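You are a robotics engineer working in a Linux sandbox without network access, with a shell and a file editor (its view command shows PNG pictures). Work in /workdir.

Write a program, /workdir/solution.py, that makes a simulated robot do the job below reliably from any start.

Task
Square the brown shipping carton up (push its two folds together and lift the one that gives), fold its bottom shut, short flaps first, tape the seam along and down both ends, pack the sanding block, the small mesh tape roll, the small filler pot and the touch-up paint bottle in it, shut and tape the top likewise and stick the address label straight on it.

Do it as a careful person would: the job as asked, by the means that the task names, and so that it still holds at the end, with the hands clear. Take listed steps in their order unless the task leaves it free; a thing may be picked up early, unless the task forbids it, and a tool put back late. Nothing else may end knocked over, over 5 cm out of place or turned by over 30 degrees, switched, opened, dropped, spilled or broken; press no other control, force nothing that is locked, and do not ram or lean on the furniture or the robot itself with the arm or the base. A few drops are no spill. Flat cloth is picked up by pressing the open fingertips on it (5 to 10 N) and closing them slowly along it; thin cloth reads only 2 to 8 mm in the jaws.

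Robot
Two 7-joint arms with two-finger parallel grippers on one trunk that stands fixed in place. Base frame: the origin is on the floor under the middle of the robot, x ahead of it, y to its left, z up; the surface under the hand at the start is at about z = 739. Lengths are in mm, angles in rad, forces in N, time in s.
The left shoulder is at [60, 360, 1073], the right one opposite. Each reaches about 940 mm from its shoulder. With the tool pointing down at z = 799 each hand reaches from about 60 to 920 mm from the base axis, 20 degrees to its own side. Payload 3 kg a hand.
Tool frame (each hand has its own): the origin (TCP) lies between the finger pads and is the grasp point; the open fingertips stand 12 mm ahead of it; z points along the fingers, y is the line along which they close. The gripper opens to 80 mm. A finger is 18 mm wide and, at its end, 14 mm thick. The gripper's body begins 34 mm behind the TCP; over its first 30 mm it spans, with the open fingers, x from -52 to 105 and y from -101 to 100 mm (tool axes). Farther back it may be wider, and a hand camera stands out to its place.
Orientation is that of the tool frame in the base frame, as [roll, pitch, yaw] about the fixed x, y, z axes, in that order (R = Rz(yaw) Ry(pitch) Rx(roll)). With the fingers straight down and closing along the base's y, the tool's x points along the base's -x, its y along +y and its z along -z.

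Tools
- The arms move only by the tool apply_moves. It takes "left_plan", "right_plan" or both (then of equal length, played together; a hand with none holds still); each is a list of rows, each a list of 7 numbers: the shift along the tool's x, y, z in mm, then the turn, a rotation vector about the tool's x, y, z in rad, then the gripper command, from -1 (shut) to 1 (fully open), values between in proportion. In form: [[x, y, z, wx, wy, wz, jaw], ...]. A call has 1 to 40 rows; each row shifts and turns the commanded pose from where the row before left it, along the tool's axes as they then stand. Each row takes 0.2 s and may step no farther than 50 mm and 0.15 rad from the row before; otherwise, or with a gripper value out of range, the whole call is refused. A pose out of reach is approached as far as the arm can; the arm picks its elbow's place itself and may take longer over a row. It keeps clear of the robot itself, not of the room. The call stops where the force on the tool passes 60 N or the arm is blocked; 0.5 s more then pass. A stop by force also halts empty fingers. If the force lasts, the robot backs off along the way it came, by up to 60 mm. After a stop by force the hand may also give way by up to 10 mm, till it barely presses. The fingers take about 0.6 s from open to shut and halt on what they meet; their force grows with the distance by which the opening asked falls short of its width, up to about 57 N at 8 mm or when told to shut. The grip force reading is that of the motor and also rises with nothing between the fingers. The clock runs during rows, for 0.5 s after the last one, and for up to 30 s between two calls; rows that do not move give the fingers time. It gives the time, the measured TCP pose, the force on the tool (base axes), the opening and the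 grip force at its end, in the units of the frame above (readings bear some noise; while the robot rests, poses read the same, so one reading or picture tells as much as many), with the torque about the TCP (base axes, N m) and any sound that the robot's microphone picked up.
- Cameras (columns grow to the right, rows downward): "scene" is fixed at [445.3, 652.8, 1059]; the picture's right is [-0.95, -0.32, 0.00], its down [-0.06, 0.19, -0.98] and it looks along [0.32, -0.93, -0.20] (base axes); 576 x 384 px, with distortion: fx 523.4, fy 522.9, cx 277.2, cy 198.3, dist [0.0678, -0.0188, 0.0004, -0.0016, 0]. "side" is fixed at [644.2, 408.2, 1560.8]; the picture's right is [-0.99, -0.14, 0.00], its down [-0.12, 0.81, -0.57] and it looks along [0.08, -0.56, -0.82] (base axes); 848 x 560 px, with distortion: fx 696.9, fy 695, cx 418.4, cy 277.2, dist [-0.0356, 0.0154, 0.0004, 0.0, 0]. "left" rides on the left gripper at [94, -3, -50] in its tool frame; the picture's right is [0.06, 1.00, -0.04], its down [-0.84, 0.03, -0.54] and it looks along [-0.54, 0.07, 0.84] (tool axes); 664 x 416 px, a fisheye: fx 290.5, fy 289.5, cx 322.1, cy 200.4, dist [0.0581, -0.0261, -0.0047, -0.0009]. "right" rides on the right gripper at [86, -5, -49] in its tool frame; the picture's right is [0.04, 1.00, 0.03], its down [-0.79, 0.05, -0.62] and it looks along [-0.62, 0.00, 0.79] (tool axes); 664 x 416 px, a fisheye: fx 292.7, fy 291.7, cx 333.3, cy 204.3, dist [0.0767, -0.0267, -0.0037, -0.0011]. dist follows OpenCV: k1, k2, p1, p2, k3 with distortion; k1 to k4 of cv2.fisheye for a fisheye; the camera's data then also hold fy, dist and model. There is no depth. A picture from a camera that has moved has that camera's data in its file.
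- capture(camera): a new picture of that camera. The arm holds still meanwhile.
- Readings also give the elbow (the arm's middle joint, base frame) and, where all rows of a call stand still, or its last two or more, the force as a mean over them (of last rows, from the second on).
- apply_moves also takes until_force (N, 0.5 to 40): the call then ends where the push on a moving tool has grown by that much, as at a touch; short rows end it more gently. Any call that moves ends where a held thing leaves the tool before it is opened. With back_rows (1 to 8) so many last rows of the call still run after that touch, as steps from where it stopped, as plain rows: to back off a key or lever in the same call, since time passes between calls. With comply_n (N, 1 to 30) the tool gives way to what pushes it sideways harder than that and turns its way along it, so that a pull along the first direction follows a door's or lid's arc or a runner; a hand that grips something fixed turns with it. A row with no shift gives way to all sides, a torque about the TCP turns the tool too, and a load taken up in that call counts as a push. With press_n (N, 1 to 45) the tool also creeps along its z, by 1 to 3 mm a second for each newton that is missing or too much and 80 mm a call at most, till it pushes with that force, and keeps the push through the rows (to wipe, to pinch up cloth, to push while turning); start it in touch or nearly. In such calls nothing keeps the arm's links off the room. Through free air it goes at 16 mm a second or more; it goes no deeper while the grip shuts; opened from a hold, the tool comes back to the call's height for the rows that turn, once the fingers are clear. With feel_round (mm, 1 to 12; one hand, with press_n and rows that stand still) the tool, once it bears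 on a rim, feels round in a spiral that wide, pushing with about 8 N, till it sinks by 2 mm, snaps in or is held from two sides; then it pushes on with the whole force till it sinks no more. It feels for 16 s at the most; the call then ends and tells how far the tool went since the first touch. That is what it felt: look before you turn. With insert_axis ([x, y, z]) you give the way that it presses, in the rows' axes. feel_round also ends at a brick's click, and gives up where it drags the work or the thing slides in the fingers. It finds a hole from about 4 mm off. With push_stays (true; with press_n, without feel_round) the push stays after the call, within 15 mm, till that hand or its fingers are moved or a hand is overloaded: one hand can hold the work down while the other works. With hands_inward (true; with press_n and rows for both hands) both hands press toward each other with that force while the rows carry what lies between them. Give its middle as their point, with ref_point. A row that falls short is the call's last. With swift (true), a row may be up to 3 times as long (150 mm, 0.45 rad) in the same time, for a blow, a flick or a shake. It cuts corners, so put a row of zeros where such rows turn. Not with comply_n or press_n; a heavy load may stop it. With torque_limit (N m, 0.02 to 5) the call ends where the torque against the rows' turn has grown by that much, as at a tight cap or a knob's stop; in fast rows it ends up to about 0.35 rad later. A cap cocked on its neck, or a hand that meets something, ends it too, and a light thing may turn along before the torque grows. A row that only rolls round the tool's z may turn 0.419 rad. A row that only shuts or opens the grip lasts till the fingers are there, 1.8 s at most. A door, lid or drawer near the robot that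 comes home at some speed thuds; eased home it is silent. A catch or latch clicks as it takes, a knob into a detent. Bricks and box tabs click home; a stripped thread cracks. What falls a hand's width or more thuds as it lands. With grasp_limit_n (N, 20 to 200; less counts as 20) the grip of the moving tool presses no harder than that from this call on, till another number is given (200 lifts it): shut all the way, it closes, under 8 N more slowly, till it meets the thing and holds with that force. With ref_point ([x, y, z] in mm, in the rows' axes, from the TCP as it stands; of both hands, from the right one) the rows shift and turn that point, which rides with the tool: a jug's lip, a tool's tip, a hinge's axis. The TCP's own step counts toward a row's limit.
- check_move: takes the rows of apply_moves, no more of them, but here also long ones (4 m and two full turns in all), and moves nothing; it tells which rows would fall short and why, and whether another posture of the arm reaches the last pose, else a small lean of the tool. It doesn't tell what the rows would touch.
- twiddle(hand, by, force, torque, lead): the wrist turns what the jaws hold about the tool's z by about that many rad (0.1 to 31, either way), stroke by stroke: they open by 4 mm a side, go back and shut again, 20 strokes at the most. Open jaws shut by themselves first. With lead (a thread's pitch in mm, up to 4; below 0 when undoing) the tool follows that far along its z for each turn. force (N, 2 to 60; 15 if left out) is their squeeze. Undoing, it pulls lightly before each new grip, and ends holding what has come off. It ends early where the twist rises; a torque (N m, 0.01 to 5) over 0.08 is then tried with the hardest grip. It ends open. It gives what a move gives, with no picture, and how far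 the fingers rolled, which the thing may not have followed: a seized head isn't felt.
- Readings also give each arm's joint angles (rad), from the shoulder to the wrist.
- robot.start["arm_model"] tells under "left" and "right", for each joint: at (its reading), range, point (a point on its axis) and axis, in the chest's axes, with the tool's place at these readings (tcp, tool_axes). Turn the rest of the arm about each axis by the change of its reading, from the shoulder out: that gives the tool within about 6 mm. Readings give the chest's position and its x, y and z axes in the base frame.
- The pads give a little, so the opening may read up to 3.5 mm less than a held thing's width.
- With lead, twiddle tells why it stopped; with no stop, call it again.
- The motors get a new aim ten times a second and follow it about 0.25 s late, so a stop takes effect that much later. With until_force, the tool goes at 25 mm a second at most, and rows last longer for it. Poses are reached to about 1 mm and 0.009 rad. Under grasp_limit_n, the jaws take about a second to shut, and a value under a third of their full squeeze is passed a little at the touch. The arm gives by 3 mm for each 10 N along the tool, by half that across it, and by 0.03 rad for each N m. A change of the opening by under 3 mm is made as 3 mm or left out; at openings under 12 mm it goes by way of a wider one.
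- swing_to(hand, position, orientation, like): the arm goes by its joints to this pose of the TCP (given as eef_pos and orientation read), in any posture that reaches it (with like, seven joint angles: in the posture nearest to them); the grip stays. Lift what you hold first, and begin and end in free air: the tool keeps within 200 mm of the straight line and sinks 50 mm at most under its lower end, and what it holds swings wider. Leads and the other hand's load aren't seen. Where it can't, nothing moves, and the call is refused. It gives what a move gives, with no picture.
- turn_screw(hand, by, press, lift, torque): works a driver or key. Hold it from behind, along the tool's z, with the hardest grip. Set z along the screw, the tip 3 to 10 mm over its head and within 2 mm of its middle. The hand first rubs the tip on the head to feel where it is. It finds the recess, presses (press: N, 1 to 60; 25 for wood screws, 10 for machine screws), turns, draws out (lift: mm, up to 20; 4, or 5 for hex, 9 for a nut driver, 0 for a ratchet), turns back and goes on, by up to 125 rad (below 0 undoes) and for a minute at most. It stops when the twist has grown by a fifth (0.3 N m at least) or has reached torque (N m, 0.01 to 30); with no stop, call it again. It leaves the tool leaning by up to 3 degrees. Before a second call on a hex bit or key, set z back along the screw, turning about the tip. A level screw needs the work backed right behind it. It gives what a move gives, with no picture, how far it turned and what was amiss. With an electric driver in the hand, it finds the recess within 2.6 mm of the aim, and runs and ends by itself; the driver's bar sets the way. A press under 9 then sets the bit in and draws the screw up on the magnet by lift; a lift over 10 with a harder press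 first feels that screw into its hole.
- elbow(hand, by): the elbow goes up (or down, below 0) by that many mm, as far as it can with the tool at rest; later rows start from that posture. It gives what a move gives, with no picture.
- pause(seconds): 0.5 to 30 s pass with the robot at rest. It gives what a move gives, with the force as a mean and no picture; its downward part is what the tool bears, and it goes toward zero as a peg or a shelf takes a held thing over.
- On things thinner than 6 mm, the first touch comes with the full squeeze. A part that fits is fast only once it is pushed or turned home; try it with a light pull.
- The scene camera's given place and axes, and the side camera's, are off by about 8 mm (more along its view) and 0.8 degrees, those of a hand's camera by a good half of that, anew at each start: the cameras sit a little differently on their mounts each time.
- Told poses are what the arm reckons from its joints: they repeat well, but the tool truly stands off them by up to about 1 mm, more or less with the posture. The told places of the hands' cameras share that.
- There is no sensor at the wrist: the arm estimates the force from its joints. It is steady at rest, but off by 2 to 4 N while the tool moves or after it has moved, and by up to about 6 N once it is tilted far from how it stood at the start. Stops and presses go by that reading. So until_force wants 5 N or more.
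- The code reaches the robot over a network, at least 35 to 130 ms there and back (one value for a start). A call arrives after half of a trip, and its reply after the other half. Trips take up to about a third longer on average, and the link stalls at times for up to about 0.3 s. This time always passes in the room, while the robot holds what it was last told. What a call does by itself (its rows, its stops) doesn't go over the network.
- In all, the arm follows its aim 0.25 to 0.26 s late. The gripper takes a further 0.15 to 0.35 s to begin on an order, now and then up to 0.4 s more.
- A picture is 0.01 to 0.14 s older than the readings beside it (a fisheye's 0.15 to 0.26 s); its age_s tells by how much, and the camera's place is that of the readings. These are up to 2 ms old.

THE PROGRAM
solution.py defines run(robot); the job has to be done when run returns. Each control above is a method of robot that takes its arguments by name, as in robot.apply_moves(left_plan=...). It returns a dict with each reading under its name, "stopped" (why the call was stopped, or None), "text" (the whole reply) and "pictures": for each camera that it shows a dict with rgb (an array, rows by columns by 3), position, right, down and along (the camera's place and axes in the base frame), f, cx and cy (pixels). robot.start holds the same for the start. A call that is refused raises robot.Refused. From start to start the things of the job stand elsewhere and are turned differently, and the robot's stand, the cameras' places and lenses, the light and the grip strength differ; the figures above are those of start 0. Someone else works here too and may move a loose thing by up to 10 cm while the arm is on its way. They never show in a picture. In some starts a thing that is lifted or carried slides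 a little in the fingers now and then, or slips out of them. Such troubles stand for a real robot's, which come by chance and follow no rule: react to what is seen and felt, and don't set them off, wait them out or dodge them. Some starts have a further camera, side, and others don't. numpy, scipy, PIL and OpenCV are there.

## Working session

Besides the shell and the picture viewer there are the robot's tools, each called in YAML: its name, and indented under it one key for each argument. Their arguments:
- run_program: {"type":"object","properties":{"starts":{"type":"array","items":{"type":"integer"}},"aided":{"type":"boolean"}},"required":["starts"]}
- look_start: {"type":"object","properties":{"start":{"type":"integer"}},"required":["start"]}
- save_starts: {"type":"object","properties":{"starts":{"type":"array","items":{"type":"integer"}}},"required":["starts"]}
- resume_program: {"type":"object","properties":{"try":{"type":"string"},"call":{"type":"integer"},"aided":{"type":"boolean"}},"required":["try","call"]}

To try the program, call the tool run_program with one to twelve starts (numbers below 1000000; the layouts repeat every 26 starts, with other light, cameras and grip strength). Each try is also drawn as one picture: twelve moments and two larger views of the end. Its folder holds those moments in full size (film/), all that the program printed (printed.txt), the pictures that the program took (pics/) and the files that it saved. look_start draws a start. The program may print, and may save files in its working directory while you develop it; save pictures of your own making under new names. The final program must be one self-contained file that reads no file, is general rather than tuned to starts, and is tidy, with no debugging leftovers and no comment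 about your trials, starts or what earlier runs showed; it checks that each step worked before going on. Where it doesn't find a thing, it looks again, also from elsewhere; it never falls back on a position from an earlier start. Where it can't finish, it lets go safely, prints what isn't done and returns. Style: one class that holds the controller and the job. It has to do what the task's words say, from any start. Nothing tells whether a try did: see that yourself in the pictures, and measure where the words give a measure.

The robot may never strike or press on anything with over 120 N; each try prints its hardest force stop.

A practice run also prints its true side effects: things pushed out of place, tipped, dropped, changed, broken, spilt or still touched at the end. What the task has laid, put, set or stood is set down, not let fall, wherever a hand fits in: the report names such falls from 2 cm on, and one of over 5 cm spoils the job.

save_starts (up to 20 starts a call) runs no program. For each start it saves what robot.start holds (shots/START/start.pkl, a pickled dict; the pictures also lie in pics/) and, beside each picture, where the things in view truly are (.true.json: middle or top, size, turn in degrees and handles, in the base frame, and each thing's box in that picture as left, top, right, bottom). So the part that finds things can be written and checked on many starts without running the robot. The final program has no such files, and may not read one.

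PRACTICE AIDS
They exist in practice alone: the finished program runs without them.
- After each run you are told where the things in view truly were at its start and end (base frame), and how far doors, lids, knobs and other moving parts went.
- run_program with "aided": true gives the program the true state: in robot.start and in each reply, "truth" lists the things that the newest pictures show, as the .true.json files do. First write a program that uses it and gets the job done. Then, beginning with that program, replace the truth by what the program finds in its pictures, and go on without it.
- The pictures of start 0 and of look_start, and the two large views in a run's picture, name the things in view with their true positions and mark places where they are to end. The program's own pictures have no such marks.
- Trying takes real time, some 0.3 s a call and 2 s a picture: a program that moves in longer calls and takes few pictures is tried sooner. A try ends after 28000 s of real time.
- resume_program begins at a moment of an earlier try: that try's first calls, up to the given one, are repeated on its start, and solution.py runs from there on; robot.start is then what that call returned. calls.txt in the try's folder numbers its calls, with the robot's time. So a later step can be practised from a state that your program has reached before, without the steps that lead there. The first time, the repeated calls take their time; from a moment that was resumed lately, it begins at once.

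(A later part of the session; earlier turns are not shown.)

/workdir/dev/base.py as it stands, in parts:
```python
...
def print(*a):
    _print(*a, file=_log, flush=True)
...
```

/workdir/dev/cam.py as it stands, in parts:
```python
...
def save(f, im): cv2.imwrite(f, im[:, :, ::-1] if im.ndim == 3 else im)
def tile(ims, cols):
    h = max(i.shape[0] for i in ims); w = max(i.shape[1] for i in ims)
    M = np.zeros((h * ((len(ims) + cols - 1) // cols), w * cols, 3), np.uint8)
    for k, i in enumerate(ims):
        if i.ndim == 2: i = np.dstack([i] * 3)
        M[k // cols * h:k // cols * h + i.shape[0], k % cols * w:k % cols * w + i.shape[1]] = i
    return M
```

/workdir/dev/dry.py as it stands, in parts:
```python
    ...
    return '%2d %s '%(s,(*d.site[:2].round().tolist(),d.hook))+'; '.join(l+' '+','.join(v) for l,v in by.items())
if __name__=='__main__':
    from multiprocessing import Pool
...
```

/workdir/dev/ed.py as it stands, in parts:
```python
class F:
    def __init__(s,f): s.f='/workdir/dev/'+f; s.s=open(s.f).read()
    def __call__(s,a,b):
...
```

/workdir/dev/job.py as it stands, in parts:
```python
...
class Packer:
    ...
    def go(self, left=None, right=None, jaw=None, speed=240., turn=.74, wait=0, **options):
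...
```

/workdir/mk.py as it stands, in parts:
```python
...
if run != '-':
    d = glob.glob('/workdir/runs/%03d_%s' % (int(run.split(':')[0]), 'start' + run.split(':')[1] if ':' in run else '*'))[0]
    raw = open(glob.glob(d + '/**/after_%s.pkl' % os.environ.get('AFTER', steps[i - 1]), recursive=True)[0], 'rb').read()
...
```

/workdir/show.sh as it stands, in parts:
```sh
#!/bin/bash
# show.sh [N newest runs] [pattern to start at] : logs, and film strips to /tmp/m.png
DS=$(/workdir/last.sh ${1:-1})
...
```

run_program:
  starts: [27,33,29,31,34,37]
  aided: true

```text
start 27: the program ran to its end; ended at 36 s after 29 calls; force stops 0; side effects: none; picture: runs/060_start27/film.png
truly, at the start (base frame, mm): brown shipping carton middle [629.0, -192.0, 736.0], turned -102.0 degrees; sanding block middle [679.0, 27.0, 753.0], turned 90.0 degrees; brown shipping carton inside top [586.0, -183.0, 822.0], turned -102.0 degrees; small mesh tape roll middle [676.0, 120.0, 764.0], turned 81.0 degrees; small filler pot middle [846.0, 81.0, 768.0], turned 75.0 degrees; touch-up paint bottle middle [813.0, 13.0, 774.0], turned -70.0 degrees; address label middle [820.0, -469.0, 809.0], turned -102.0 degrees; brown shipping carton back bottom flap middle [503.0, -339.0, 745.0], turned to 0.0 degrees (shut 90.0, open 0.0); brown shipping carton right bottom flap middle [499.0, -374.0, 739.0], turned to -0.0 degrees (shut 90.0, open 0.0); brown shipping carton back wall middle [594.0, -359.0, 745.0], turned to 178.0 degrees (shut 90.0, open 0.0); touch-up goods board middle [759.0, 66.0, 740.0], turned -95.0 degrees; brown shipping carton front bottom flap middle [538.0, -173.0, 736.0], turned to 0.0 degrees (shut 90.0, open 0.0); brown shipping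 carton left bottom flap middle [549.0, -139.0, 743.0], turned to 0.0 degrees (shut 90.0, open 0.0); brown shipping carton back top flap middle [686.0, -378.0, 745.0], turned to 0.0 degrees (shut 90.0, open 0.0); brown shipping carton left wall middle [637.0, -158.0, 743.0], turned to 2.0 degrees (shut 90.0, open 0.0); brown shipping carton front top flap middle [721.0, -212.0, 736.0], turned to 0.0 degrees (shut 90.0, open 0.0)
truly, at the end (base frame, mm): brown shipping carton middle [626.0, -212.0, 736.0], turned -101.0 degrees; sanding block middle [679.0, 27.0, 753.0], turned 90.0 degrees; brown shipping carton inside top [582.0, -204.0, 822.0], turned -101.0 degrees; small mesh tape roll middle [676.0, 120.0, 764.0], turned 81.0 degrees; small filler pot middle [846.0, 81.0, 768.0], turned 75.0 degrees; touch-up paint bottle middle [813.0, 13.0, 774.0], turned -70.0 degrees; address label middle [820.0, -469.0, 809.0], turned -102.0 degrees; brown shipping carton left wall middle [634.0, -170.0, 774.0], turned to 24.4 degrees (shut 90.0, open 0.0); brown shipping carton left bottom flap middle [546.0, -153.0, 774.0], turned to 0.4 degrees (shut 90.0, open 0.0); brown shipping carton back wall middle [596.0, -364.0, 810.0], turned to 155.6 degrees (shut 90.0, open 0.0); brown shipping carton left top flap middle [722.0, -187.0, 774.0], turned to 0.4 degrees (shut 90.0, open 0.0); brown shipping carton back bottom flap middle [504.0, -346.0, 810.0], turned to 0.0 degrees (shut 90.0, open 0.0); brown shipping carton back top flap middle [688.0, -382.0, 810.0], turned to 0.0 degrees (shut 90.0, open 0.0); brown shipping carton front bottom flap middle [533.0, -194.0, 736.0], turned to -0.0 degrees (shut 90.0, open 0.0); brown shipping carton front top flap middle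 [718.0, -230.0, 736.0], turned to -0.0 degrees (shut 90.0, open 0.0); brown shipping carton right bottom flap middle [500.0, -390.0, 771.0], turned to 0.1 degrees (shut 90.0, open 0.0)
truly, parts that move: brown shipping carton back bottom flap turns from 90 (shut) to 0 (open) degrees: 0 at the start, 0 to 0 on the way, 0 at the end; brown shipping carton right bottom flap turns from 90 (shut) to 0 (open) degrees: -0 at the start, -0 to 0.2 on the way, 0.1 at the end; brown shipping carton back wall turns from 90 (shut) to 0 (open) degrees: 178 at the start, 90.9 to 178 on the way, 155.6 at the end; brown shipping carton front bottom flap turns from 90 (shut) to 0 (open) degrees: 0 at the start, 0 to 0 on the way, -0 at the end; brown shipping carton left bottom flap turns from 90 (shut) to 0 (open) degrees: 0 at the start, 0 to 0.4 on the way, 0.4 at the end; brown shipping carton back top flap turns from 90 (shut) to 0 (open) degrees: 0 at the start, 0 to 0 on the way, 0 at the end; brown shipping carton left wall turns from 90 (shut) to 0 (open) degrees: 2 at the start, 2 to 89.1 on the way, 24.4 at the end; brown shipping carton front top flap turns from 90 (shut) to 0 (open) degrees: 0 at the start, 0 to 0 on the way, -0 at the end

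start 33: the program ran to its end; ended at 238 s after 141 calls; force stops 0; side effects: owner tape is still touched; picture: runs/060_start33/film.png
truly, at the start (base frame, mm): brown shipping carton middle [716.0, -37.0, 740.0], turned -80.0 degrees; sanding block middle [647.0, 234.0, 759.0], turned 127.0 degrees; brown shipping carton inside top [672.0, -44.0, 827.0], turned -80.0 degrees; small mesh tape roll middle [752.0, 323.0, 768.0], turned -20.0 degrees; small filler pot middle [765.0, 240.0, 773.0], turned 167.0 degrees; touch-up paint bottle middle [612.0, 323.0, 774.0], turned 98.0 degrees; address label middle [955.0, -223.0, 814.0], turned -77.0 degrees; touch-up goods board middle [690.0, 279.0, 745.0], turned -84.0 degrees; brown shipping carton back bottom flap middle [652.0, -220.0, 750.0], turned to 0.0 degrees (shut 90.0, open 0.0); brown shipping carton right bottom flap middle [662.0, -254.0, 743.0], turned to -0.0 degrees (shut 90.0, open 0.0); brown shipping carton front bottom flap middle [623.0, -53.0, 740.0], turned to 0.0 degrees (shut 90.0, open 0.0); brown shipping carton left bottom flap middle [621.0, -17.0, 747.0], turned to 0.0 degrees (shut 90.0, open 0.0); brown shipping carton back wall middle [745.0, -204.0, 750.0], turned to 178.0 degrees (shut 90.0, open 0.0); brown shipping carton left wall middle [710.0, -2.0, 747.0], turned to 2.0 degrees (shut 90.0, open 0.0); brown shipping carton right wall middle [751.0, -239.0, 743.0], turned to 2.0 degrees (shut 90.0, open 0.0)
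truly, at the end (base frame, mm): brown shipping carton middle [679.0, -11.0, 791.0], turned -11.0 degrees; sanding block middle [647.0, 234.0, 758.0], turned 127.0 degrees; brown shipping carton inside top [662.0, -96.0, 746.0], turned -11.0 degrees; small mesh tape roll middle [692.0, 317.0, 768.0], turned -20.0 degrees; small filler pot middle [765.0, 240.0, 773.0], turned 167.0 degrees; touch-up paint bottle middle [612.0, 323.0, 774.0], turned 98.0 degrees; address label middle [955.0, -223.0, 814.0], turned -77.0 degrees; touch-up goods board middle [690.0, 279.0, 745.0], turned -84.0 degrees; brown shipping carton back top flap middle [652.0, -181.0, 885.0], turned to 1.4 degrees (shut 90.0, open 0.0); brown shipping carton left top flap middle [546.0, -73.0, 881.0], turned to 0.1 degrees (shut 90.0, open 0.0); brown shipping carton back wall middle [652.0, -182.0, 791.0], turned to 92.3 degrees (shut 90.0, open 0.0); orange crew t-shirt middle [753.0, 624.0, 782.0], its own corners (two of the hem, then the upper outer ends) [[660.0, 608.0, 742.0], [762.0, 644.0, 740.0], [684.0, 489.0, 751.0], [680.0, 678.0, 740.0]], the middle of its top edge [866.0, 602.0, 743.0], 12% lying open; brown shipping carton left wall middle [546.0, -73.0, 791.0], turned to 87.7 degrees (shut 90.0, open 0.0); brown shipping carton right top flap middle [785.0, -120.0, 881.0], turned to 0.5 degrees (shut 90.0, open 0.0); brown shipping carton front top flap middle [679.0, -12.0, 885.0], turned to 1.4 degrees (shut 90.0, open 0.0); brown shipping carton back bottom flap middle [660.0, -140.0, 741.0], turned to 90.2 degrees (shut 90.0, open 0.0)
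truly, parts that move: brown shipping carton back bottom flap turns from 90 (shut) to 0 (open) degrees: 0 at the start, -0.1 to 90.3 on the way, 90.2 at the end; brown shipping carton right bottom flap turns from 90 (shut) to 0 (open) degrees: -0 at the start, -0 to 92.7 on the way, 90 at the end; brown shipping carton front bottom flap turns from 90 (shut) to 0 (open) degrees: 0 at the start, -3.8 to 90.3 on the way, 90.2 at the end; brown shipping carton left bottom flap turns from 90 (shut) to 0 (open) degrees: 0 at the start, 0 to 94.6 on the way, 89.9 at the end; brown shipping carton back wall turns from 90 (shut) to 0 (open) degrees: 178 at the start, 89.3 to 178 on the way, 92.3 at the end; brown shipping carton left wall turns from 90 (shut) to 0 (open) degrees: 2 at the start, 2 to 90.8 on the way, 87.7 at the end; brown shipping carton right wall turns from 90 (shut) to 0 (open) degrees: 2 at the start, 2 to 90.8 on the way, 87.7 at the end; brown shipping carton left top flap turns from 90 (shut) to 0 (open) degrees: 0 at the start, 0 to 0.1 on the way, 0.1 at the end

start 29: the program ran to its end; ended at 514 s after 300 calls; force stops 0; side effects: none; picture: runs/060_start29/film.png
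truly, at the start (base frame, mm): brown shipping carton middle [718.0, 0.0, 747.0], turned -106.0 degrees; sanding block middle [834.0, 336.0, 764.0], turned 117.0 degrees; brown shipping carton inside top [675.0, 12.0, 834.0], turned -106.0 degrees; small mesh tape roll middle [851.0, 246.0, 773.0], turned 169.0 degrees; small filler pot middle [743.0, 225.0, 779.0], turned -99.0 degrees; touch-up paint bottle middle [709.0, 293.0, 782.0], turned 180.0 degrees; address label middle [893.0, -265.0, 821.0], turned -109.0 degrees; brown shipping carton back wall middle [671.0, -163.0, 757.0], turned to 178.0 degrees (shut 90.0, open 0.0); brown shipping carton back top flap middle [761.0, -189.0, 757.0], turned to 0.0 degrees (shut 90.0, open 0.0); brown shipping carton back bottom flap middle [581.0, -137.0, 757.0], turned to 0.0 degrees (shut 90.0, open 0.0); brown shipping carton right bottom flap middle [575.0, -172.0, 750.0], turned to -0.0 degrees (shut 90.0, open 0.0); brown shipping carton front top flap middle [808.0, -26.0, 747.0], turned to 0.0 degrees (shut 90.0, open 0.0); brown shipping carton left wall middle [728.0, 34.0, 754.0], turned to 2.0 degrees (shut 90.0, open 0.0); brown shipping carton front bottom flap middle [628.0, 26.0, 747.0], turned to 0.0 degrees (shut 90.0, open 0.0); brown shipping carton left top flap middle [814.0, 9.0, 754.0], turned to 0.0 degrees (shut 90.0, open 0.0); brown shipping carton left bottom flap middle [641.0, 59.0, 754.0], turned to 0.0 degrees (shut 90.0, open 0.0)
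truly, at the end (base frame, mm): brown shipping carton middle [645.0, 32.0, 798.0], turned -11.0 degrees; sanding block middle [636.0, -18.0, 821.0], turned 169.0 degrees; brown shipping carton inside top [628.0, -53.0, 753.0], turned -11.0 degrees; small mesh tape roll middle [567.0, -76.0, 775.0], turned 125.0 degrees; small filler pot middle [635.0, -20.0, 777.0], turned 41.0 degrees; touch-up paint bottle middle [649.0, -92.0, 782.0], turned 139.0 degrees; address label middle [618.0, -93.0, 851.0], turned -102.0 degrees; brown shipping carton back top flap middle [626.0, -98.0, 849.0], turned to 89.5 degrees (shut 90.0, open 0.0); brown shipping carton left top flap middle [555.0, -37.0, 845.0], turned to 89.7 degrees (shut 90.0, open 0.0); brown shipping carton front top flap middle [637.0, -11.0, 849.0], turned to 89.3 degrees (shut 90.0, open 0.0); brown shipping carton back wall middle [618.0, -140.0, 798.0], turned to 92.3 degrees (shut 90.0, open 0.0); brown shipping carton left wall middle [512.0, -31.0, 798.0], turned to 87.7 degrees (shut 90.0, open 0.0); brown shipping carton left bottom flap middle [555.0, -37.0, 751.0], turned to 89.7 degrees (shut 90.0, open 0.0); brown shipping carton back bottom flap middle [626.0, -98.0, 747.0], turned to 90.0 degrees (shut 90.0, open 0.0); brown shipping carton front bottom flap middle [637.0, -11.0, 747.0], turned to 90.0 degrees (shut 90.0, open 0.0); touch-up goods board middle [794.0, 286.0, 751.0], turned 109.0 degrees
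truly, parts that move: brown shipping carton back wall turns from 90 (shut) to 0 (open) degrees: 178 at the start, 89.2 to 178 on the way, 92.3 at the end; brown shipping carton back top flap turns from 90 (shut) to 0 (open) degrees: 0 at the start, 0 to 90 on the way, 89.5 at the end; brown shipping carton back bottom flap turns from 90 (shut) to 0 (open) degrees: 0 at the start, -0.1 to 90.3 on the way, 90 at the end; brown shipping carton right bottom flap turns from 90 (shut) to 0 (open) degrees: -0 at the start, -0 to 92.6 on the way, 89.7 at the end; brown shipping carton front top flap turns from 90 (shut) to 0 (open) degrees: 0 at the start, -0.5 to 90.3 on the way, 89.3 at the end; brown shipping carton left wall turns from 90 (shut) to 0 (open) degrees: 2 at the start, 2 to 90.8 on the way, 87.7 at the end; brown shipping carton front bottom flap turns from 90 (shut) to 0 (open) degrees: 0 at the start, -4.1 to 90.3 on the way, 90 at the end; brown shipping carton left top flap turns from 90 (shut) to 0 (open) degrees: 0 at the start, 0 to 91.2 on the way, 89.7 at the end

start 31: the program ran to its end; ended at 411 s after 238 calls; force stops 0; side effects: owner gun is still touched; picture: runs/060_start31/film.png
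truly, at the start (base frame, mm): brown shipping carton middle [705.0, -73.0, 735.0], turned -106.0 degrees; sanding block middle [775.0, 178.0, 751.0], turned 25.0 degrees; brown shipping carton inside top [662.0, -61.0, 822.0], turned -106.0 degrees; small mesh tape roll middle [689.0, 154.0, 762.0], turned 74.0 degrees; small filler pot middle [708.0, 302.0, 765.0], turned 78.0 degrees; touch-up paint bottle middle [796.0, 314.0, 769.0], turned 76.0 degrees; address label middle [890.0, -291.0, 808.0], turned -89.0 degrees; brown shipping carton back bottom flap middle [567.0, -210.0, 745.0], turned to 0.0 degrees (shut 90.0, open 0.0); brown shipping carton back wall middle [657.0, -236.0, 745.0], turned to 178.0 degrees (shut 90.0, open 0.0); brown shipping carton right bottom flap middle [561.0, -245.0, 738.0], turned to -0.0 degrees (shut 90.0, open 0.0); brown shipping carton back top flap middle [747.0, -263.0, 745.0], turned to 0.0 degrees (shut 90.0, open 0.0); brown shipping carton front bottom flap middle [615.0, -47.0, 735.0], turned to 0.0 degrees (shut 90.0, open 0.0); brown shipping carton left bottom flap middle [629.0, -14.0, 742.0], turned to 0.0 degrees (shut 90.0, open 0.0); brown shipping carton left wall middle [715.0, -40.0, 742.0], turned to 2.0 degrees (shut 90.0, open 0.0); brown shipping carton front top flap middle [795.0, -100.0, 735.0], turned to 0.0 degrees (shut 90.0, open 0.0); brown shipping carton left top flap middle [801.0, -65.0, 742.0], turned to 0.0 degrees (shut 90.0, open 0.0)
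truly, at the end (base frame, mm): brown shipping carton middle [658.0, -38.0, 786.0], turned -11.0 degrees; sanding block middle [646.0, -86.0, 802.0], turned 172.0 degrees; brown shipping carton inside top [642.0, -123.0, 741.0], turned -11.0 degrees; small mesh tape roll middle [687.0, 156.0, 762.0], turned 75.0 degrees; small filler pot middle [649.0, -91.0, 763.0], turned -141.0 degrees; touch-up paint bottle middle [661.0, -160.0, 769.0], turned 39.0 degrees; address label middle [890.0, -291.0, 808.0], turned -89.0 degrees; red tape gun middle [658.0, -351.0, 1151.0], turned -11.0 degrees; brown shipping carton front top flap middle [651.0, -71.0, 863.0], turned to 51.5 degrees (shut 90.0, open 0.0); brown shipping carton left top flap middle [568.0, -108.0, 833.0], turned to 88.9 degrees (shut 90.0, open 0.0); brown shipping carton left wall middle [525.0, -102.0, 786.0], turned to 87.7 degrees (shut 90.0, open 0.0); brown shipping carton back top flap middle [638.0, -180.0, 867.0], turned to 43.9 degrees (shut 90.0, open 0.0); touch-up goods board middle [742.0, 237.0, 739.0], turned 4.0 degrees; brown shipping carton left bottom flap middle [568.0, -108.0, 739.0], turned to 89.7 degrees (shut 90.0, open 0.0); brown shipping carton front bottom flap middle [650.0, -80.0, 735.0], turned to 90.0 degrees (shut 90.0, open 0.0); brown shipping carton right top flap middle [722.0, -140.0, 833.0], turned to 88.7 degrees (shut 90.0, open 0.0)
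truly, parts that move: brown shipping carton back bottom flap turns from 90 (shut) to 0 (open) degrees: 0 at the start, -0.2 to 90.3 on the way, 90 at the end; brown shipping carton back wall turns from 90 (shut) to 0 (open) degrees: 178 at the start, 89.5 to 178 on the way, 92.3 at the end; brown shipping carton right bottom flap turns from 90 (shut) to 0 (open) degrees: -0 at the start, -0 to 92.2 on the way, 89.7 at the end; brown shipping carton back top flap turns from 90 (shut) to 0 (open) degrees: 0 at the start, 0 to 90.1 on the way, 43.9 at the end; brown shipping carton front bottom flap turns from 90 (shut) to 0 (open) degrees: 0 at the start, -3.6 to 90.3 on the way, 90 at the end; brown shipping carton left bottom flap turns from 90 (shut) to 0 (open) degrees: 0 at the start, 0 to 97 on the way, 89.7 at the end; brown shipping carton left wall turns from 90 (shut) to 0 (open) degrees: 2 at the start, 2 to 90.5 on the way, 87.7 at the end; brown shipping carton front top flap turns from 90 (shut) to 0 (open) degrees: 0 at the start, 0 to 90.3 on the way, 51.5 at the end

start 34: the program ran to its end; ended at 178 s after 103 calls; force stops 0; side effects: owner carton front bottom is still touched; owner gun is still touched; picture: runs/060_start34/film.png
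truly, at the start (base frame, mm): brown shipping carton middle [670.0, -77.0, 737.0], turned -107.0 degrees; sanding block middle [687.0, 216.0, 754.0], turned 61.0 degrees; brown shipping carton inside top [628.0, -63.0, 824.0], turned -107.0 degrees; small mesh tape roll middle [688.0, 297.0, 765.0], turned -178.0 degrees; small filler pot middle [836.0, 300.0, 767.0], turned -134.0 degrees; touch-up paint bottle middle [812.0, 216.0, 775.0], turned 78.0 degrees; address label middle [884.0, -266.0, 810.0], turned -86.0 degrees; brown shipping carton back bottom flap middle [530.0, -211.0, 747.0], turned to 0.0 degrees (shut 90.0, open 0.0); brown shipping carton back wall middle [620.0, -239.0, 747.0], turned to 178.0 degrees (shut 90.0, open 0.0); brown shipping carton right bottom flap middle [524.0, -246.0, 740.0], turned to -0.0 degrees (shut 90.0, open 0.0); brown shipping carton right wall middle [610.0, -273.0, 740.0], turned to 2.0 degrees (shut 90.0, open 0.0); brown shipping carton back top flap middle [710.0, -267.0, 747.0], turned to 0.0 degrees (shut 90.0, open 0.0); brown shipping carton right top flap middle [696.0, -299.0, 740.0], turned to -0.0 degrees (shut 90.0, open 0.0); brown shipping carton front bottom flap middle [581.0, -49.0, 737.0], turned to 0.0 degrees (shut 90.0, open 0.0); brown shipping carton left bottom flap middle [595.0, -17.0, 744.0], turned to 0.0 degrees (shut 90.0, open 0.0); brown shipping carton left wall middle [681.0, -43.0, 744.0], turned to 2.0 degrees (shut 90.0, open 0.0)
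truly, at the end (base frame, mm): brown shipping carton middle [666.0, -35.0, 872.0], turned 169.0 degrees; sanding block middle [687.0, 216.0, 754.0], turned 61.0 degrees; brown shipping carton inside top [649.0, -120.0, 916.0], turned 169.0 degrees; small mesh tape roll middle [688.0, 297.0, 765.0], turned -178.0 degrees; small filler pot middle [836.0, 300.0, 767.0], turned -134.0 degrees; touch-up paint bottle middle [812.0, 216.0, 775.0], turned 78.0 degrees; address label middle [884.0, -266.0, 810.0], turned -86.0 degrees; brown shipping carton front bottom flap middle [658.0, -77.0, 922.0], turned to 90.3 degrees (shut 90.0, open 0.0); red tape gun middle [452.0, -79.0, 1021.0], turned -11.0 degrees; brown shipping carton left bottom flap middle [723.0, -133.0, 919.0], turned to 90.0 degrees (shut 90.0, open 0.0); brown shipping carton right bottom flap middle [569.0, -105.0, 918.0], turned to 90.0 degrees (shut 90.0, open 0.0); brown shipping carton back bottom flap middle [634.0, -161.0, 922.0], turned to 90.3 degrees (shut 90.0, open 0.0); brown shipping carton right wall middle [527.0, -95.0, 872.0], turned to 87.7 degrees (shut 90.0, open 0.0); brown shipping carton left wall middle [765.0, -143.0, 872.0], turned to 87.7 degrees (shut 90.0, open 0.0); brown shipping carton back wall middle [626.0, -203.0, 872.0], turned to 92.3 degrees (shut 90.0, open 0.0); brown shipping carton front top flap middle [666.0, -36.0, 778.0], turned to 1.4 degrees (shut 90.0, open 0.0)
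truly, parts that move: brown shipping carton back bottom flap turns from 90 (shut) to 0 (open) degrees: 0 at the start, -0.1 to 90.3 on the way, 90.3 at the end; brown shipping carton back wall turns from 90 (shut) to 0 (open) degrees: 178 at the start, 90.1 to 178 on the way, 92.3 at the end; brown shipping carton right bottom flap turns from 90 (shut) to 0 (open) degrees: -0 at the start, -0 to 92.3 on the way, 90 at the end; brown shipping carton right wall turns from 90 (shut) to 0 (open) degrees: 2 at the start, 2 to 89.9 on the way, 87.7 at the end; brown shipping carton back top flap turns from 90 (shut) to 0 (open) degrees: 0 at the start, -0.1 to 5.4 on the way, 2 at the end; brown shipping carton right top flap turns from 90 (shut) to 0 (open) degrees: -0 at the start, -0 to 0.9 on the way, 0.8 at the end; brown shipping carton front bottom flap turns from 90 (shut) to 0 (open) degrees: 0 at the start, -3.9 to 90.3 on the way, 90.3 at the end; brown shipping carton left bottom flap turns from 90 (shut) to 0 (open) degrees: 0 at the start, 0 to 93.9 on the way, 90 at the end

start 37: the program ran to its end; ended at 221 s after 125 calls; force stops 1, the hardest at 79 N; side effects: owner goods was pushed out of place; owner carton right is still touched; owner carton left is still touched; picture: runs/060_start37/film.png
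truly, at the start (base frame, mm): brown shipping carton middle [745.0, -183.0, 748.0], turned -131.0 degrees; sanding block middle [701.0, 80.0, 764.0], turned 71.0 degrees; brown shipping carton inside top [711.0, -154.0, 835.0], turned -131.0 degrees; small mesh tape roll middle [849.0, 84.0, 775.0], turned 29.0 degrees; small filler pot middle [739.0, 137.0, 778.0], turned -75.0 degrees; touch-up paint bottle middle [822.0, 8.0, 785.0], turned 43.0 degrees; address label middle [867.0, -390.0, 821.0], turned -104.0 degrees; brown shipping carton back bottom flap middle [563.0, -250.0, 758.0], turned to 0.0 degrees (shut 90.0, open 0.0); brown shipping carton right bottom flap middle [542.0, -279.0, 751.0], turned to -0.0 degrees (shut 90.0, open 0.0); brown shipping carton back wall middle [633.0, -311.0, 758.0], turned to 178.0 degrees (shut 90.0, open 0.0); touch-up goods board middle [777.0, 78.0, 752.0], turned -122.0 degrees; brown shipping carton front bottom flap middle [674.0, -121.0, 748.0], turned to 0.0 degrees (shut 90.0, open 0.0); brown shipping carton back top flap middle [704.0, -373.0, 758.0], turned to 0.0 degrees (shut 90.0, open 0.0); brown shipping carton left bottom flap middle [700.0, -97.0, 755.0], turned to 0.0 degrees (shut 90.0, open 0.0); brown shipping carton left wall middle [768.0, -157.0, 755.0], turned to 2.0 degrees (shut 90.0, open 0.0)
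truly, at the end (base frame, mm): brown shipping carton middle [740.0, 2.0, 883.0], turned 79.0 degrees; sanding block middle [803.0, 156.0, 764.0], turned 37.0 degrees; brown shipping carton inside top [654.0, 19.0, 925.0], turned 79.0 degrees; small mesh tape roll middle [929.0, 78.0, 775.0], turned -5.0 degrees; small filler pot middle [865.0, 183.0, 778.0], turned -108.0 degrees; touch-up paint bottle middle [864.0, 29.0, 785.0], turned 9.0 degrees; address label middle [867.0, -390.0, 821.0], turned -104.0 degrees; brown shipping carton left wall middle [631.0, -99.0, 881.0], turned to 89.1 degrees (shut 90.0, open 0.0); brown shipping carton right wall middle [679.0, 140.0, 881.0], turned to 89.1 degrees (shut 90.0, open 0.0); brown shipping carton left bottom flap middle [639.0, -57.0, 929.0], turned to 88.0 degrees (shut 90.0, open 0.0); brown shipping carton right bottom flap middle [669.0, 98.0, 929.0], turned to 88.0 degrees (shut 90.0, open 0.0); brown shipping carton left top flap middle [633.0, -100.0, 791.0], turned to -0.7 degrees (shut 90.0, open 0.0); brown shipping carton right top flap middle [681.0, 139.0, 791.0], turned to 1.3 degrees (shut 90.0, open 0.0); brown shipping carton back wall middle [570.0, 38.0, 879.0], turned to 90.9 degrees (shut 90.0, open 0.0); brown shipping carton back bottom flap middle [600.0, 33.0, 958.0], turned to 49.1 degrees (shut 90.0, open 0.0); brown shipping carton back top flap middle [571.0, 38.0, 785.0], turned to -1.5 degrees (shut 90.0, open 0.0)
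truly, parts that move: brown shipping carton back bottom flap turns from 90 (shut) to 0 (open) degrees: 0 at the start, -0.1 to 90.3 on the way, 49.1 at the end; brown shipping carton right bottom flap turns from 90 (shut) to 0 (open) degrees: -0 at the start, -0 to 93.1 on the way, 88 at the end; brown shipping carton back wall turns from 90 (shut) to 0 (open) degrees: 178 at the start, 89.9 to 178 on the way, 90.9 at the end; brown shipping carton front bottom flap turns from 90 (shut) to 0 (open) degrees: 0 at the start, -4.4 to 90.3 on the way, 50.6 at the end; brown shipping carton back top flap turns from 90 (shut) to 0 (open) degrees: 0 at the start, -1.6 to 3.1 on the way, -1.5 at the end; brown shipping carton left bottom flap turns from 90 (shut) to 0 (open) degrees: 0 at the start, 0 to 95.3 on the way, 88 at the end; brown shipping carton left wall turns from 90 (shut) to 0 (open) degrees: 2 at the start, 2 to 90.1 on the way, 89.1 at the end; brown shipping carton front top flap turns from 90 (shut) to 0 (open) degrees: 0 at the start, -0.2 to 2.8 on the way, 1.4 at the end
```

```bash
cd /workdir; c() { cut -c1-230 | sed 's/  */ /g'; }; echo 27; tail -5 runs/060_start27/log.txt | c; echo 33; tail -6 runs/060_start33/log.txt | c; echo 31; sed -n '/== pack/,/pack:50[34]/p' runs/060_start31/log.txt | c; tail -4 runs/060_start31/log.txt | c; echo 34; sed -n '/== tape_bottom/,$p' runs/060_start34/log.txt | c; echo 37;  sed -n '/== fetch_gun/,$p' runs/060_start37/log.txt | c
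```

```text
27
27 square:220 L -5,-1,8 R 3,1,-6 | c=-107,2,122 y0 tilt73 th76 
28 square:221 L -4,-1,7 R 2,0,-2 | c=-73,1,123 y1 tilt89 th89 
== brace t=33
29 brace:231 L -1,0,0 R 0,-1,-2 | c=86,2,38 y1 tilt0 th24 
TROUBLE collapsed
33
131 ready:289 L 0,0,-1 R -3,-1,0 | c=1,0,52 y-1 th88 
135 pick:475 L 1,0,1 R -2,1,1 | c=0,0,52 y0 th88 roll -411,-54,28 t0 
140 pick:478 L 1,0,1 R -2,1,1 | c=0,0,52 y0 th88 
141 pick:479 L 1,-4,28 R -2,0,1 | c=0,0,52 y0 th88 MISS left 2,4,14 0.02 q [-0.1 0.8 0.2 1.6 -0.1 0.7 -1. ]
 left joints allow a turn about the tool's z of: [3.142, -3.491] 
TROUBLE strict
31
== pack t=229
132 ready:289 L 0,1,0 R 1,-1,0 | c=1,1,52 y-1 th88 
136 pick:475 L 0,1,0 R 2,0,0 | c=0,0,52 y0 th88 
141 pick:478 L 0,1,0 R 2,0,0 | c=0,0,52 y0 th88 
142 pick:479 L -1,1,1 R 2,-1,-1 | c=0,0,52 y0 th88 
143 pick:480 L -1,1,1 R 2,-1,-1 | c=0,0,52 y0 th88 gripl 51/18 
144 pick:481 L -1,2,0 R 1,-1,-1 | c=0,0,52 y0 th88 roll -283,-12,28 t0 4 (left hand): the held thing left the tool; the commanded p 
145 pick:482 L 0,2,1 R 2,0,1 | c=0,0,52 y0 th88 
146 pack:498 L -1,1,-1 R 1,0,0 | c=0,0,52 y0 th88 
149 pack:500 L 0,1,1 R 1,0,0 | c=0,0,52 y0 th88 
150 pack:501 L -1,1,-1 R 1,-1,0 | c=0,0,52 y0 th88 
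151 pack:502 L -1,1,-1 R 1,0,0 | c=0,0,52 y0 th88 
152 pack:503 L -1,1,-1 R 1,-1,0 | c=0,0,52 y0 th88 
233 fetch_gun:363 L -1,1,0 R 2,3,-2 | w=-87,-4,52 y0 th88 gun -33,17,0 roller 221,121,281 gripr 22/38 
== shut_top t=406
236 shut:369 L -1,1,-1 R 1,3,-2 | w=-87,-4,52 y0 th88 gun -32,18,0 roller 221,121,280 
TROUBLE no truth
34
== tape_bottom t=158
97 tape:380 L 1,-1,12 R 1,4,-5 | c=0,0,136 y0 th88 gun -40,17,2 roller 0,151,142 
98 tape:383 L 2,1,11 R 1,6,9 | c=0,0,136 y0 th88 gun -39,23,1 roller -1,87,206 [heard: rip]
99 tape:384 L 2,0,2 R 1,6,12 | c=0,0,136 y0 th88 gun -39,23,1 roller -1,87,206 
100 tape:385 L 2,0,1 R 2,5,-1 | c=0,0,136 y0 th88 gun -41,20,0 roller 0,-69,196 [heard: rip, rip, rip]
101 tape:386 L 1,-1,0 R 3,5,-2 | c=0,0,136 y0 th88 gun -41,20,0 roller 0,-69,196 [heard: rip]
102 tape:387 L 1,-5,15 R 2,5,-3 | c=1,0,136 y0 th88 gun -41,20,0 roller 0,-69,196 
103 tape:389 L 1,-4,14 R 0,3,12 | c=1,0,136 y0 th88 gun -38,29,1 roller -1,-113,162 MISS right -1,1,6 0.09 q [-0.2 -0.2 0.6 2.8 2.1 1.4 -0.6]
 right joints allow a turn about the tool's z of: [2.443, -3.142] heard: rip, rip, rip [heard: rip, rip, rip]
TROUBLE strict
37
== fetch_gun t=138
75 fetch_gun:354 L 0,0,0 R -2,-1,0 | c=3,-2,136 y0 th88 
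78 fetch_gun:356 L 1,1,-1 R -1,0,0 | c=3,-2,136 y0 th88 
81 fetch_gun:358 L 1,1,-1 R 0,-1,-1 | c=3,-2,136 y0 th88 
82 fetch_gun:359 L 1,1,-1 R -1,0,-1 | c=3,-2,136 y0 th88 
83 fetch_gun:360 L 1,1,-1 R -1,0,-1 | c=3,-2,136 y0 th88 gun -33,17,0 roller 543,173,29 gripr 22/24 
86 fetch_gun:362 L 2,2,0 R -1,-1,-6 | c=3,-2,136 y0 th88 gun -33,17,0 roller 543,174,157 gripr 22/23 
87 fetch_gun:363 L 1,1,-1 R -2,2,-6 | c=3,-2,136 y0 th88 gun -31,18,11 roller 221,121,280 gripr 22/24 
== shut_bottom t=157
90 shut:369 L 0,2,-2 R -3,3,-6 | c=3,-2,136 y0 th88 gun -32,17,12 roller 220,121,280 
93 shut:371 L 1,0,-1 R -3,2,-5 | c=0,0,136 y0 th88 gun -31,18,11 roller 217,122,280 
94 shut:372 L 1,1,1 R -3,2,-5 | c=-2,0,136 y0 th88 b:89,89,52,48 gun -32,18,12 roller 217,122,280 
95 shut:373 L 2,1,8 R -3,2,-5 | c=-19,-2,136 y-7 th88 b:89,89,74,59 t:0,1,1,0 gun -32,18,12 roller 217,122,280 
96 shut:374 L 0,1,12 R -3,2,-5 | c=-18,-2,136 y-7 th88 b:90,90,90,88 gun -32,18,11 roller 217,122,280 
== tape_bottom t=169
97 tape:380 L 1,2,11 R -2,1,-5 | c=-16,-2,136 y-7 th88 gun -31,18,11 roller 0,151,141 
98 tape:383 L 0,0,11 R -2,2,1 | c=-16,-3,136 y-6 th88 gun -33,18,10 roller -1,81,198 
99 tape:384 L 3,2,3 R -2,2,-6 | c=-152,-2,136 y-41 th88 b:89,89,77,63 gun -33,17,11 roller -1,81,196 pot -327,109,32 t0 bottle -187,173,38 t0 roll -259,211,28 t0 block -275,63,18 t0 
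100 tape:385 L 0,1,2 R -3,2,-1 | c=-151,-14,134 y-5 tilt91 th88 b:89,89,63,79 gun -37,17,3 roller -1,-69,197 pot -345,170,32 t0 bottle -193,195,38 t0 roll -252,250,28 t0 block -308,112,18 t0 
101 tape:386 L 0,2,1 R -3,2,-2 | c=-151,-14,134 y-5 tilt91 th88 gun -37,18,3 roller -1,-69,196 
102 tape:387 L 1,-1,14 R -3,2,-5 | c=-150,-12,134 y-5 tilt91 th88 b:90,90,86,88 gun -37,17,3 roller 0,-69,196 
103 tape:389 L 1,-1,14 R -3,2,-5 | c=-150,-12,134 y-5 tilt91 th88 gun -36,17,3 roller 0,-125,145 
104 tape:391 L 1,-1,13 R -3,1,-6 | c=-150,-12,134 y-5 tilt91 th88 gun -37,17,3 roller 0,-125,145 
105 tape:391 L 1,0,13 R -3,0,-5 | c=-150,-12,134 y-5 tilt91 th88 gun -37,17,4 roller 0,-125,145 
106 tape:391 L 1,0,13 R -3,1,-5 | c=-150,-12,134 y-5 tilt91 th88 gun -37,18,3 roller 0,-126,145 
107 tape:391 L 1,0,13 R -2,1,-6 | c=-150,-12,134 y-5 tilt91 th88 gun -37,18,3 roller 1,-126,145 
108 tape:391 L 1,0,13 R -3,0,-7 | c=-150,-12,134 y-5 tilt91 th88 gun -37,17,3 roller 1,-125,146 
109 tape:394 L 1,0,13 R -2,2,-5 | c=-150,-12,134 y-5 tilt91 th88 gun -37,18,3 roller 0,-159,145 
110 tape:395 L 1,0,0 R -2,1,-6 | c=-152,-12,134 y-3 tilt91 th88 b:89,89,53,51 gun -37,18,3 roller 250,1,286 
111 tape:396 L 2,2,0 R -3,0,-6 | c=-152,-12,134 y-3 tilt91 th88 gun -37,18,3 roller 250,1,286 
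== return_gun t=200
115 return_gun:400 L 0,2,0 R -2,-1,-2 | c=-152,-12,134 y-3 tilt91 th88 gun -37,18,7 roller 542,175,55 
116 return_gun:401 L 0,2,0 R -1,-3,2 | c=-152,-12,134 y-3 tilt91 th88 gun -38,17,3 roller 542,175,32 
117 return_gun:402 L 0,2,0 R -1,-1,-1 | c=-152,-12,134 y-3 tilt91 th88 
118 return_gun:403 L 1,2,0 R -2,0,-1 | c=-152,-12,134 y-3 tilt91 th88 
== turn_over t=210
119 ready:289 L 1,2,1 R -2,-1,-1 | c=-152,-12,134 y-3 tilt91 th88 
120 swing L 0,1,-2 R -1,-2,-1 | c=-152,-12,134 y-3 tilt91 th88 
124 tip:247 L 0,1,1 R -2,0,-1 | c=0,0,134 y0 tilt91 th88 
125 tip:248 L -2,0,0 R 2,1,-1 | c=-2,3,134 y1 tilt91 th89 pot -205,175,32 t0 bottle -54,206,38 t0 roll -116,259,28 t0 block -166,120,18 t0 MISS left -46,4,1 0.03 q [-0.2 0.8 0.2 1.8 1.3 1.5 0.1] MISS right 41,9,1 0.01 q [-0
 left joints allow a turn about the tool's z of: [4.538, -1.92] right joints allow a turn about the tool's z of: [2.269, -3.491] stops so far: 1, the hardest at 79 N stopped in row 4 (right hand): the force on the tool passed
TROUBLE strict
```

```bash
cd /workdir
cat > dev/looks.py <<'P'
import pickle, glob, sys, numpy as np, cv2
sys.path.insert(0,'/workdir/dev')
import cam
def load(pat):
    out=[]
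    for f in sorted(glob.glob('/workdir/runs/'+pat+'.pkl')):
        p=pickle.load(open(f,'rb')); p['file']=f[14:-4].replace('_start',':').replace('/look',''); out.append(p)
    return out
def show(P,cols=4,w=400):
    ims=[]
    for p in P:
        im=p['rgb'] if isinstance(p,dict) else p
        if im.ndim==2: im=np.dstack([im]*3)
        im=cv2.resize(np.ascontiguousarray(im),None,fx=w/im.shape[1],fy=w/im.shape[1],interpolation=cv2.INTER_AREA)
        if isinstance(p,dict): cv2.putText(im,p['file'][4:],(2,12),0,.4,(0,255,255))
        ims.append(im)
    cam.save('/tmp/m.png',cam.tile(ims,cols))
if __name__=='__main__':
    show(sum((load(a) for a in sys.argv[3:]),[]),int(sys.argv[1]),int(sys.argv[2]))
P
python3 - <<'P'
import sys; sys.path.insert(0,'/workdir/dev')
from looks import *
P=load('060_start29/look_*'); print(len(P)); show(P[:28],4,400)
P
```

```text
61
```

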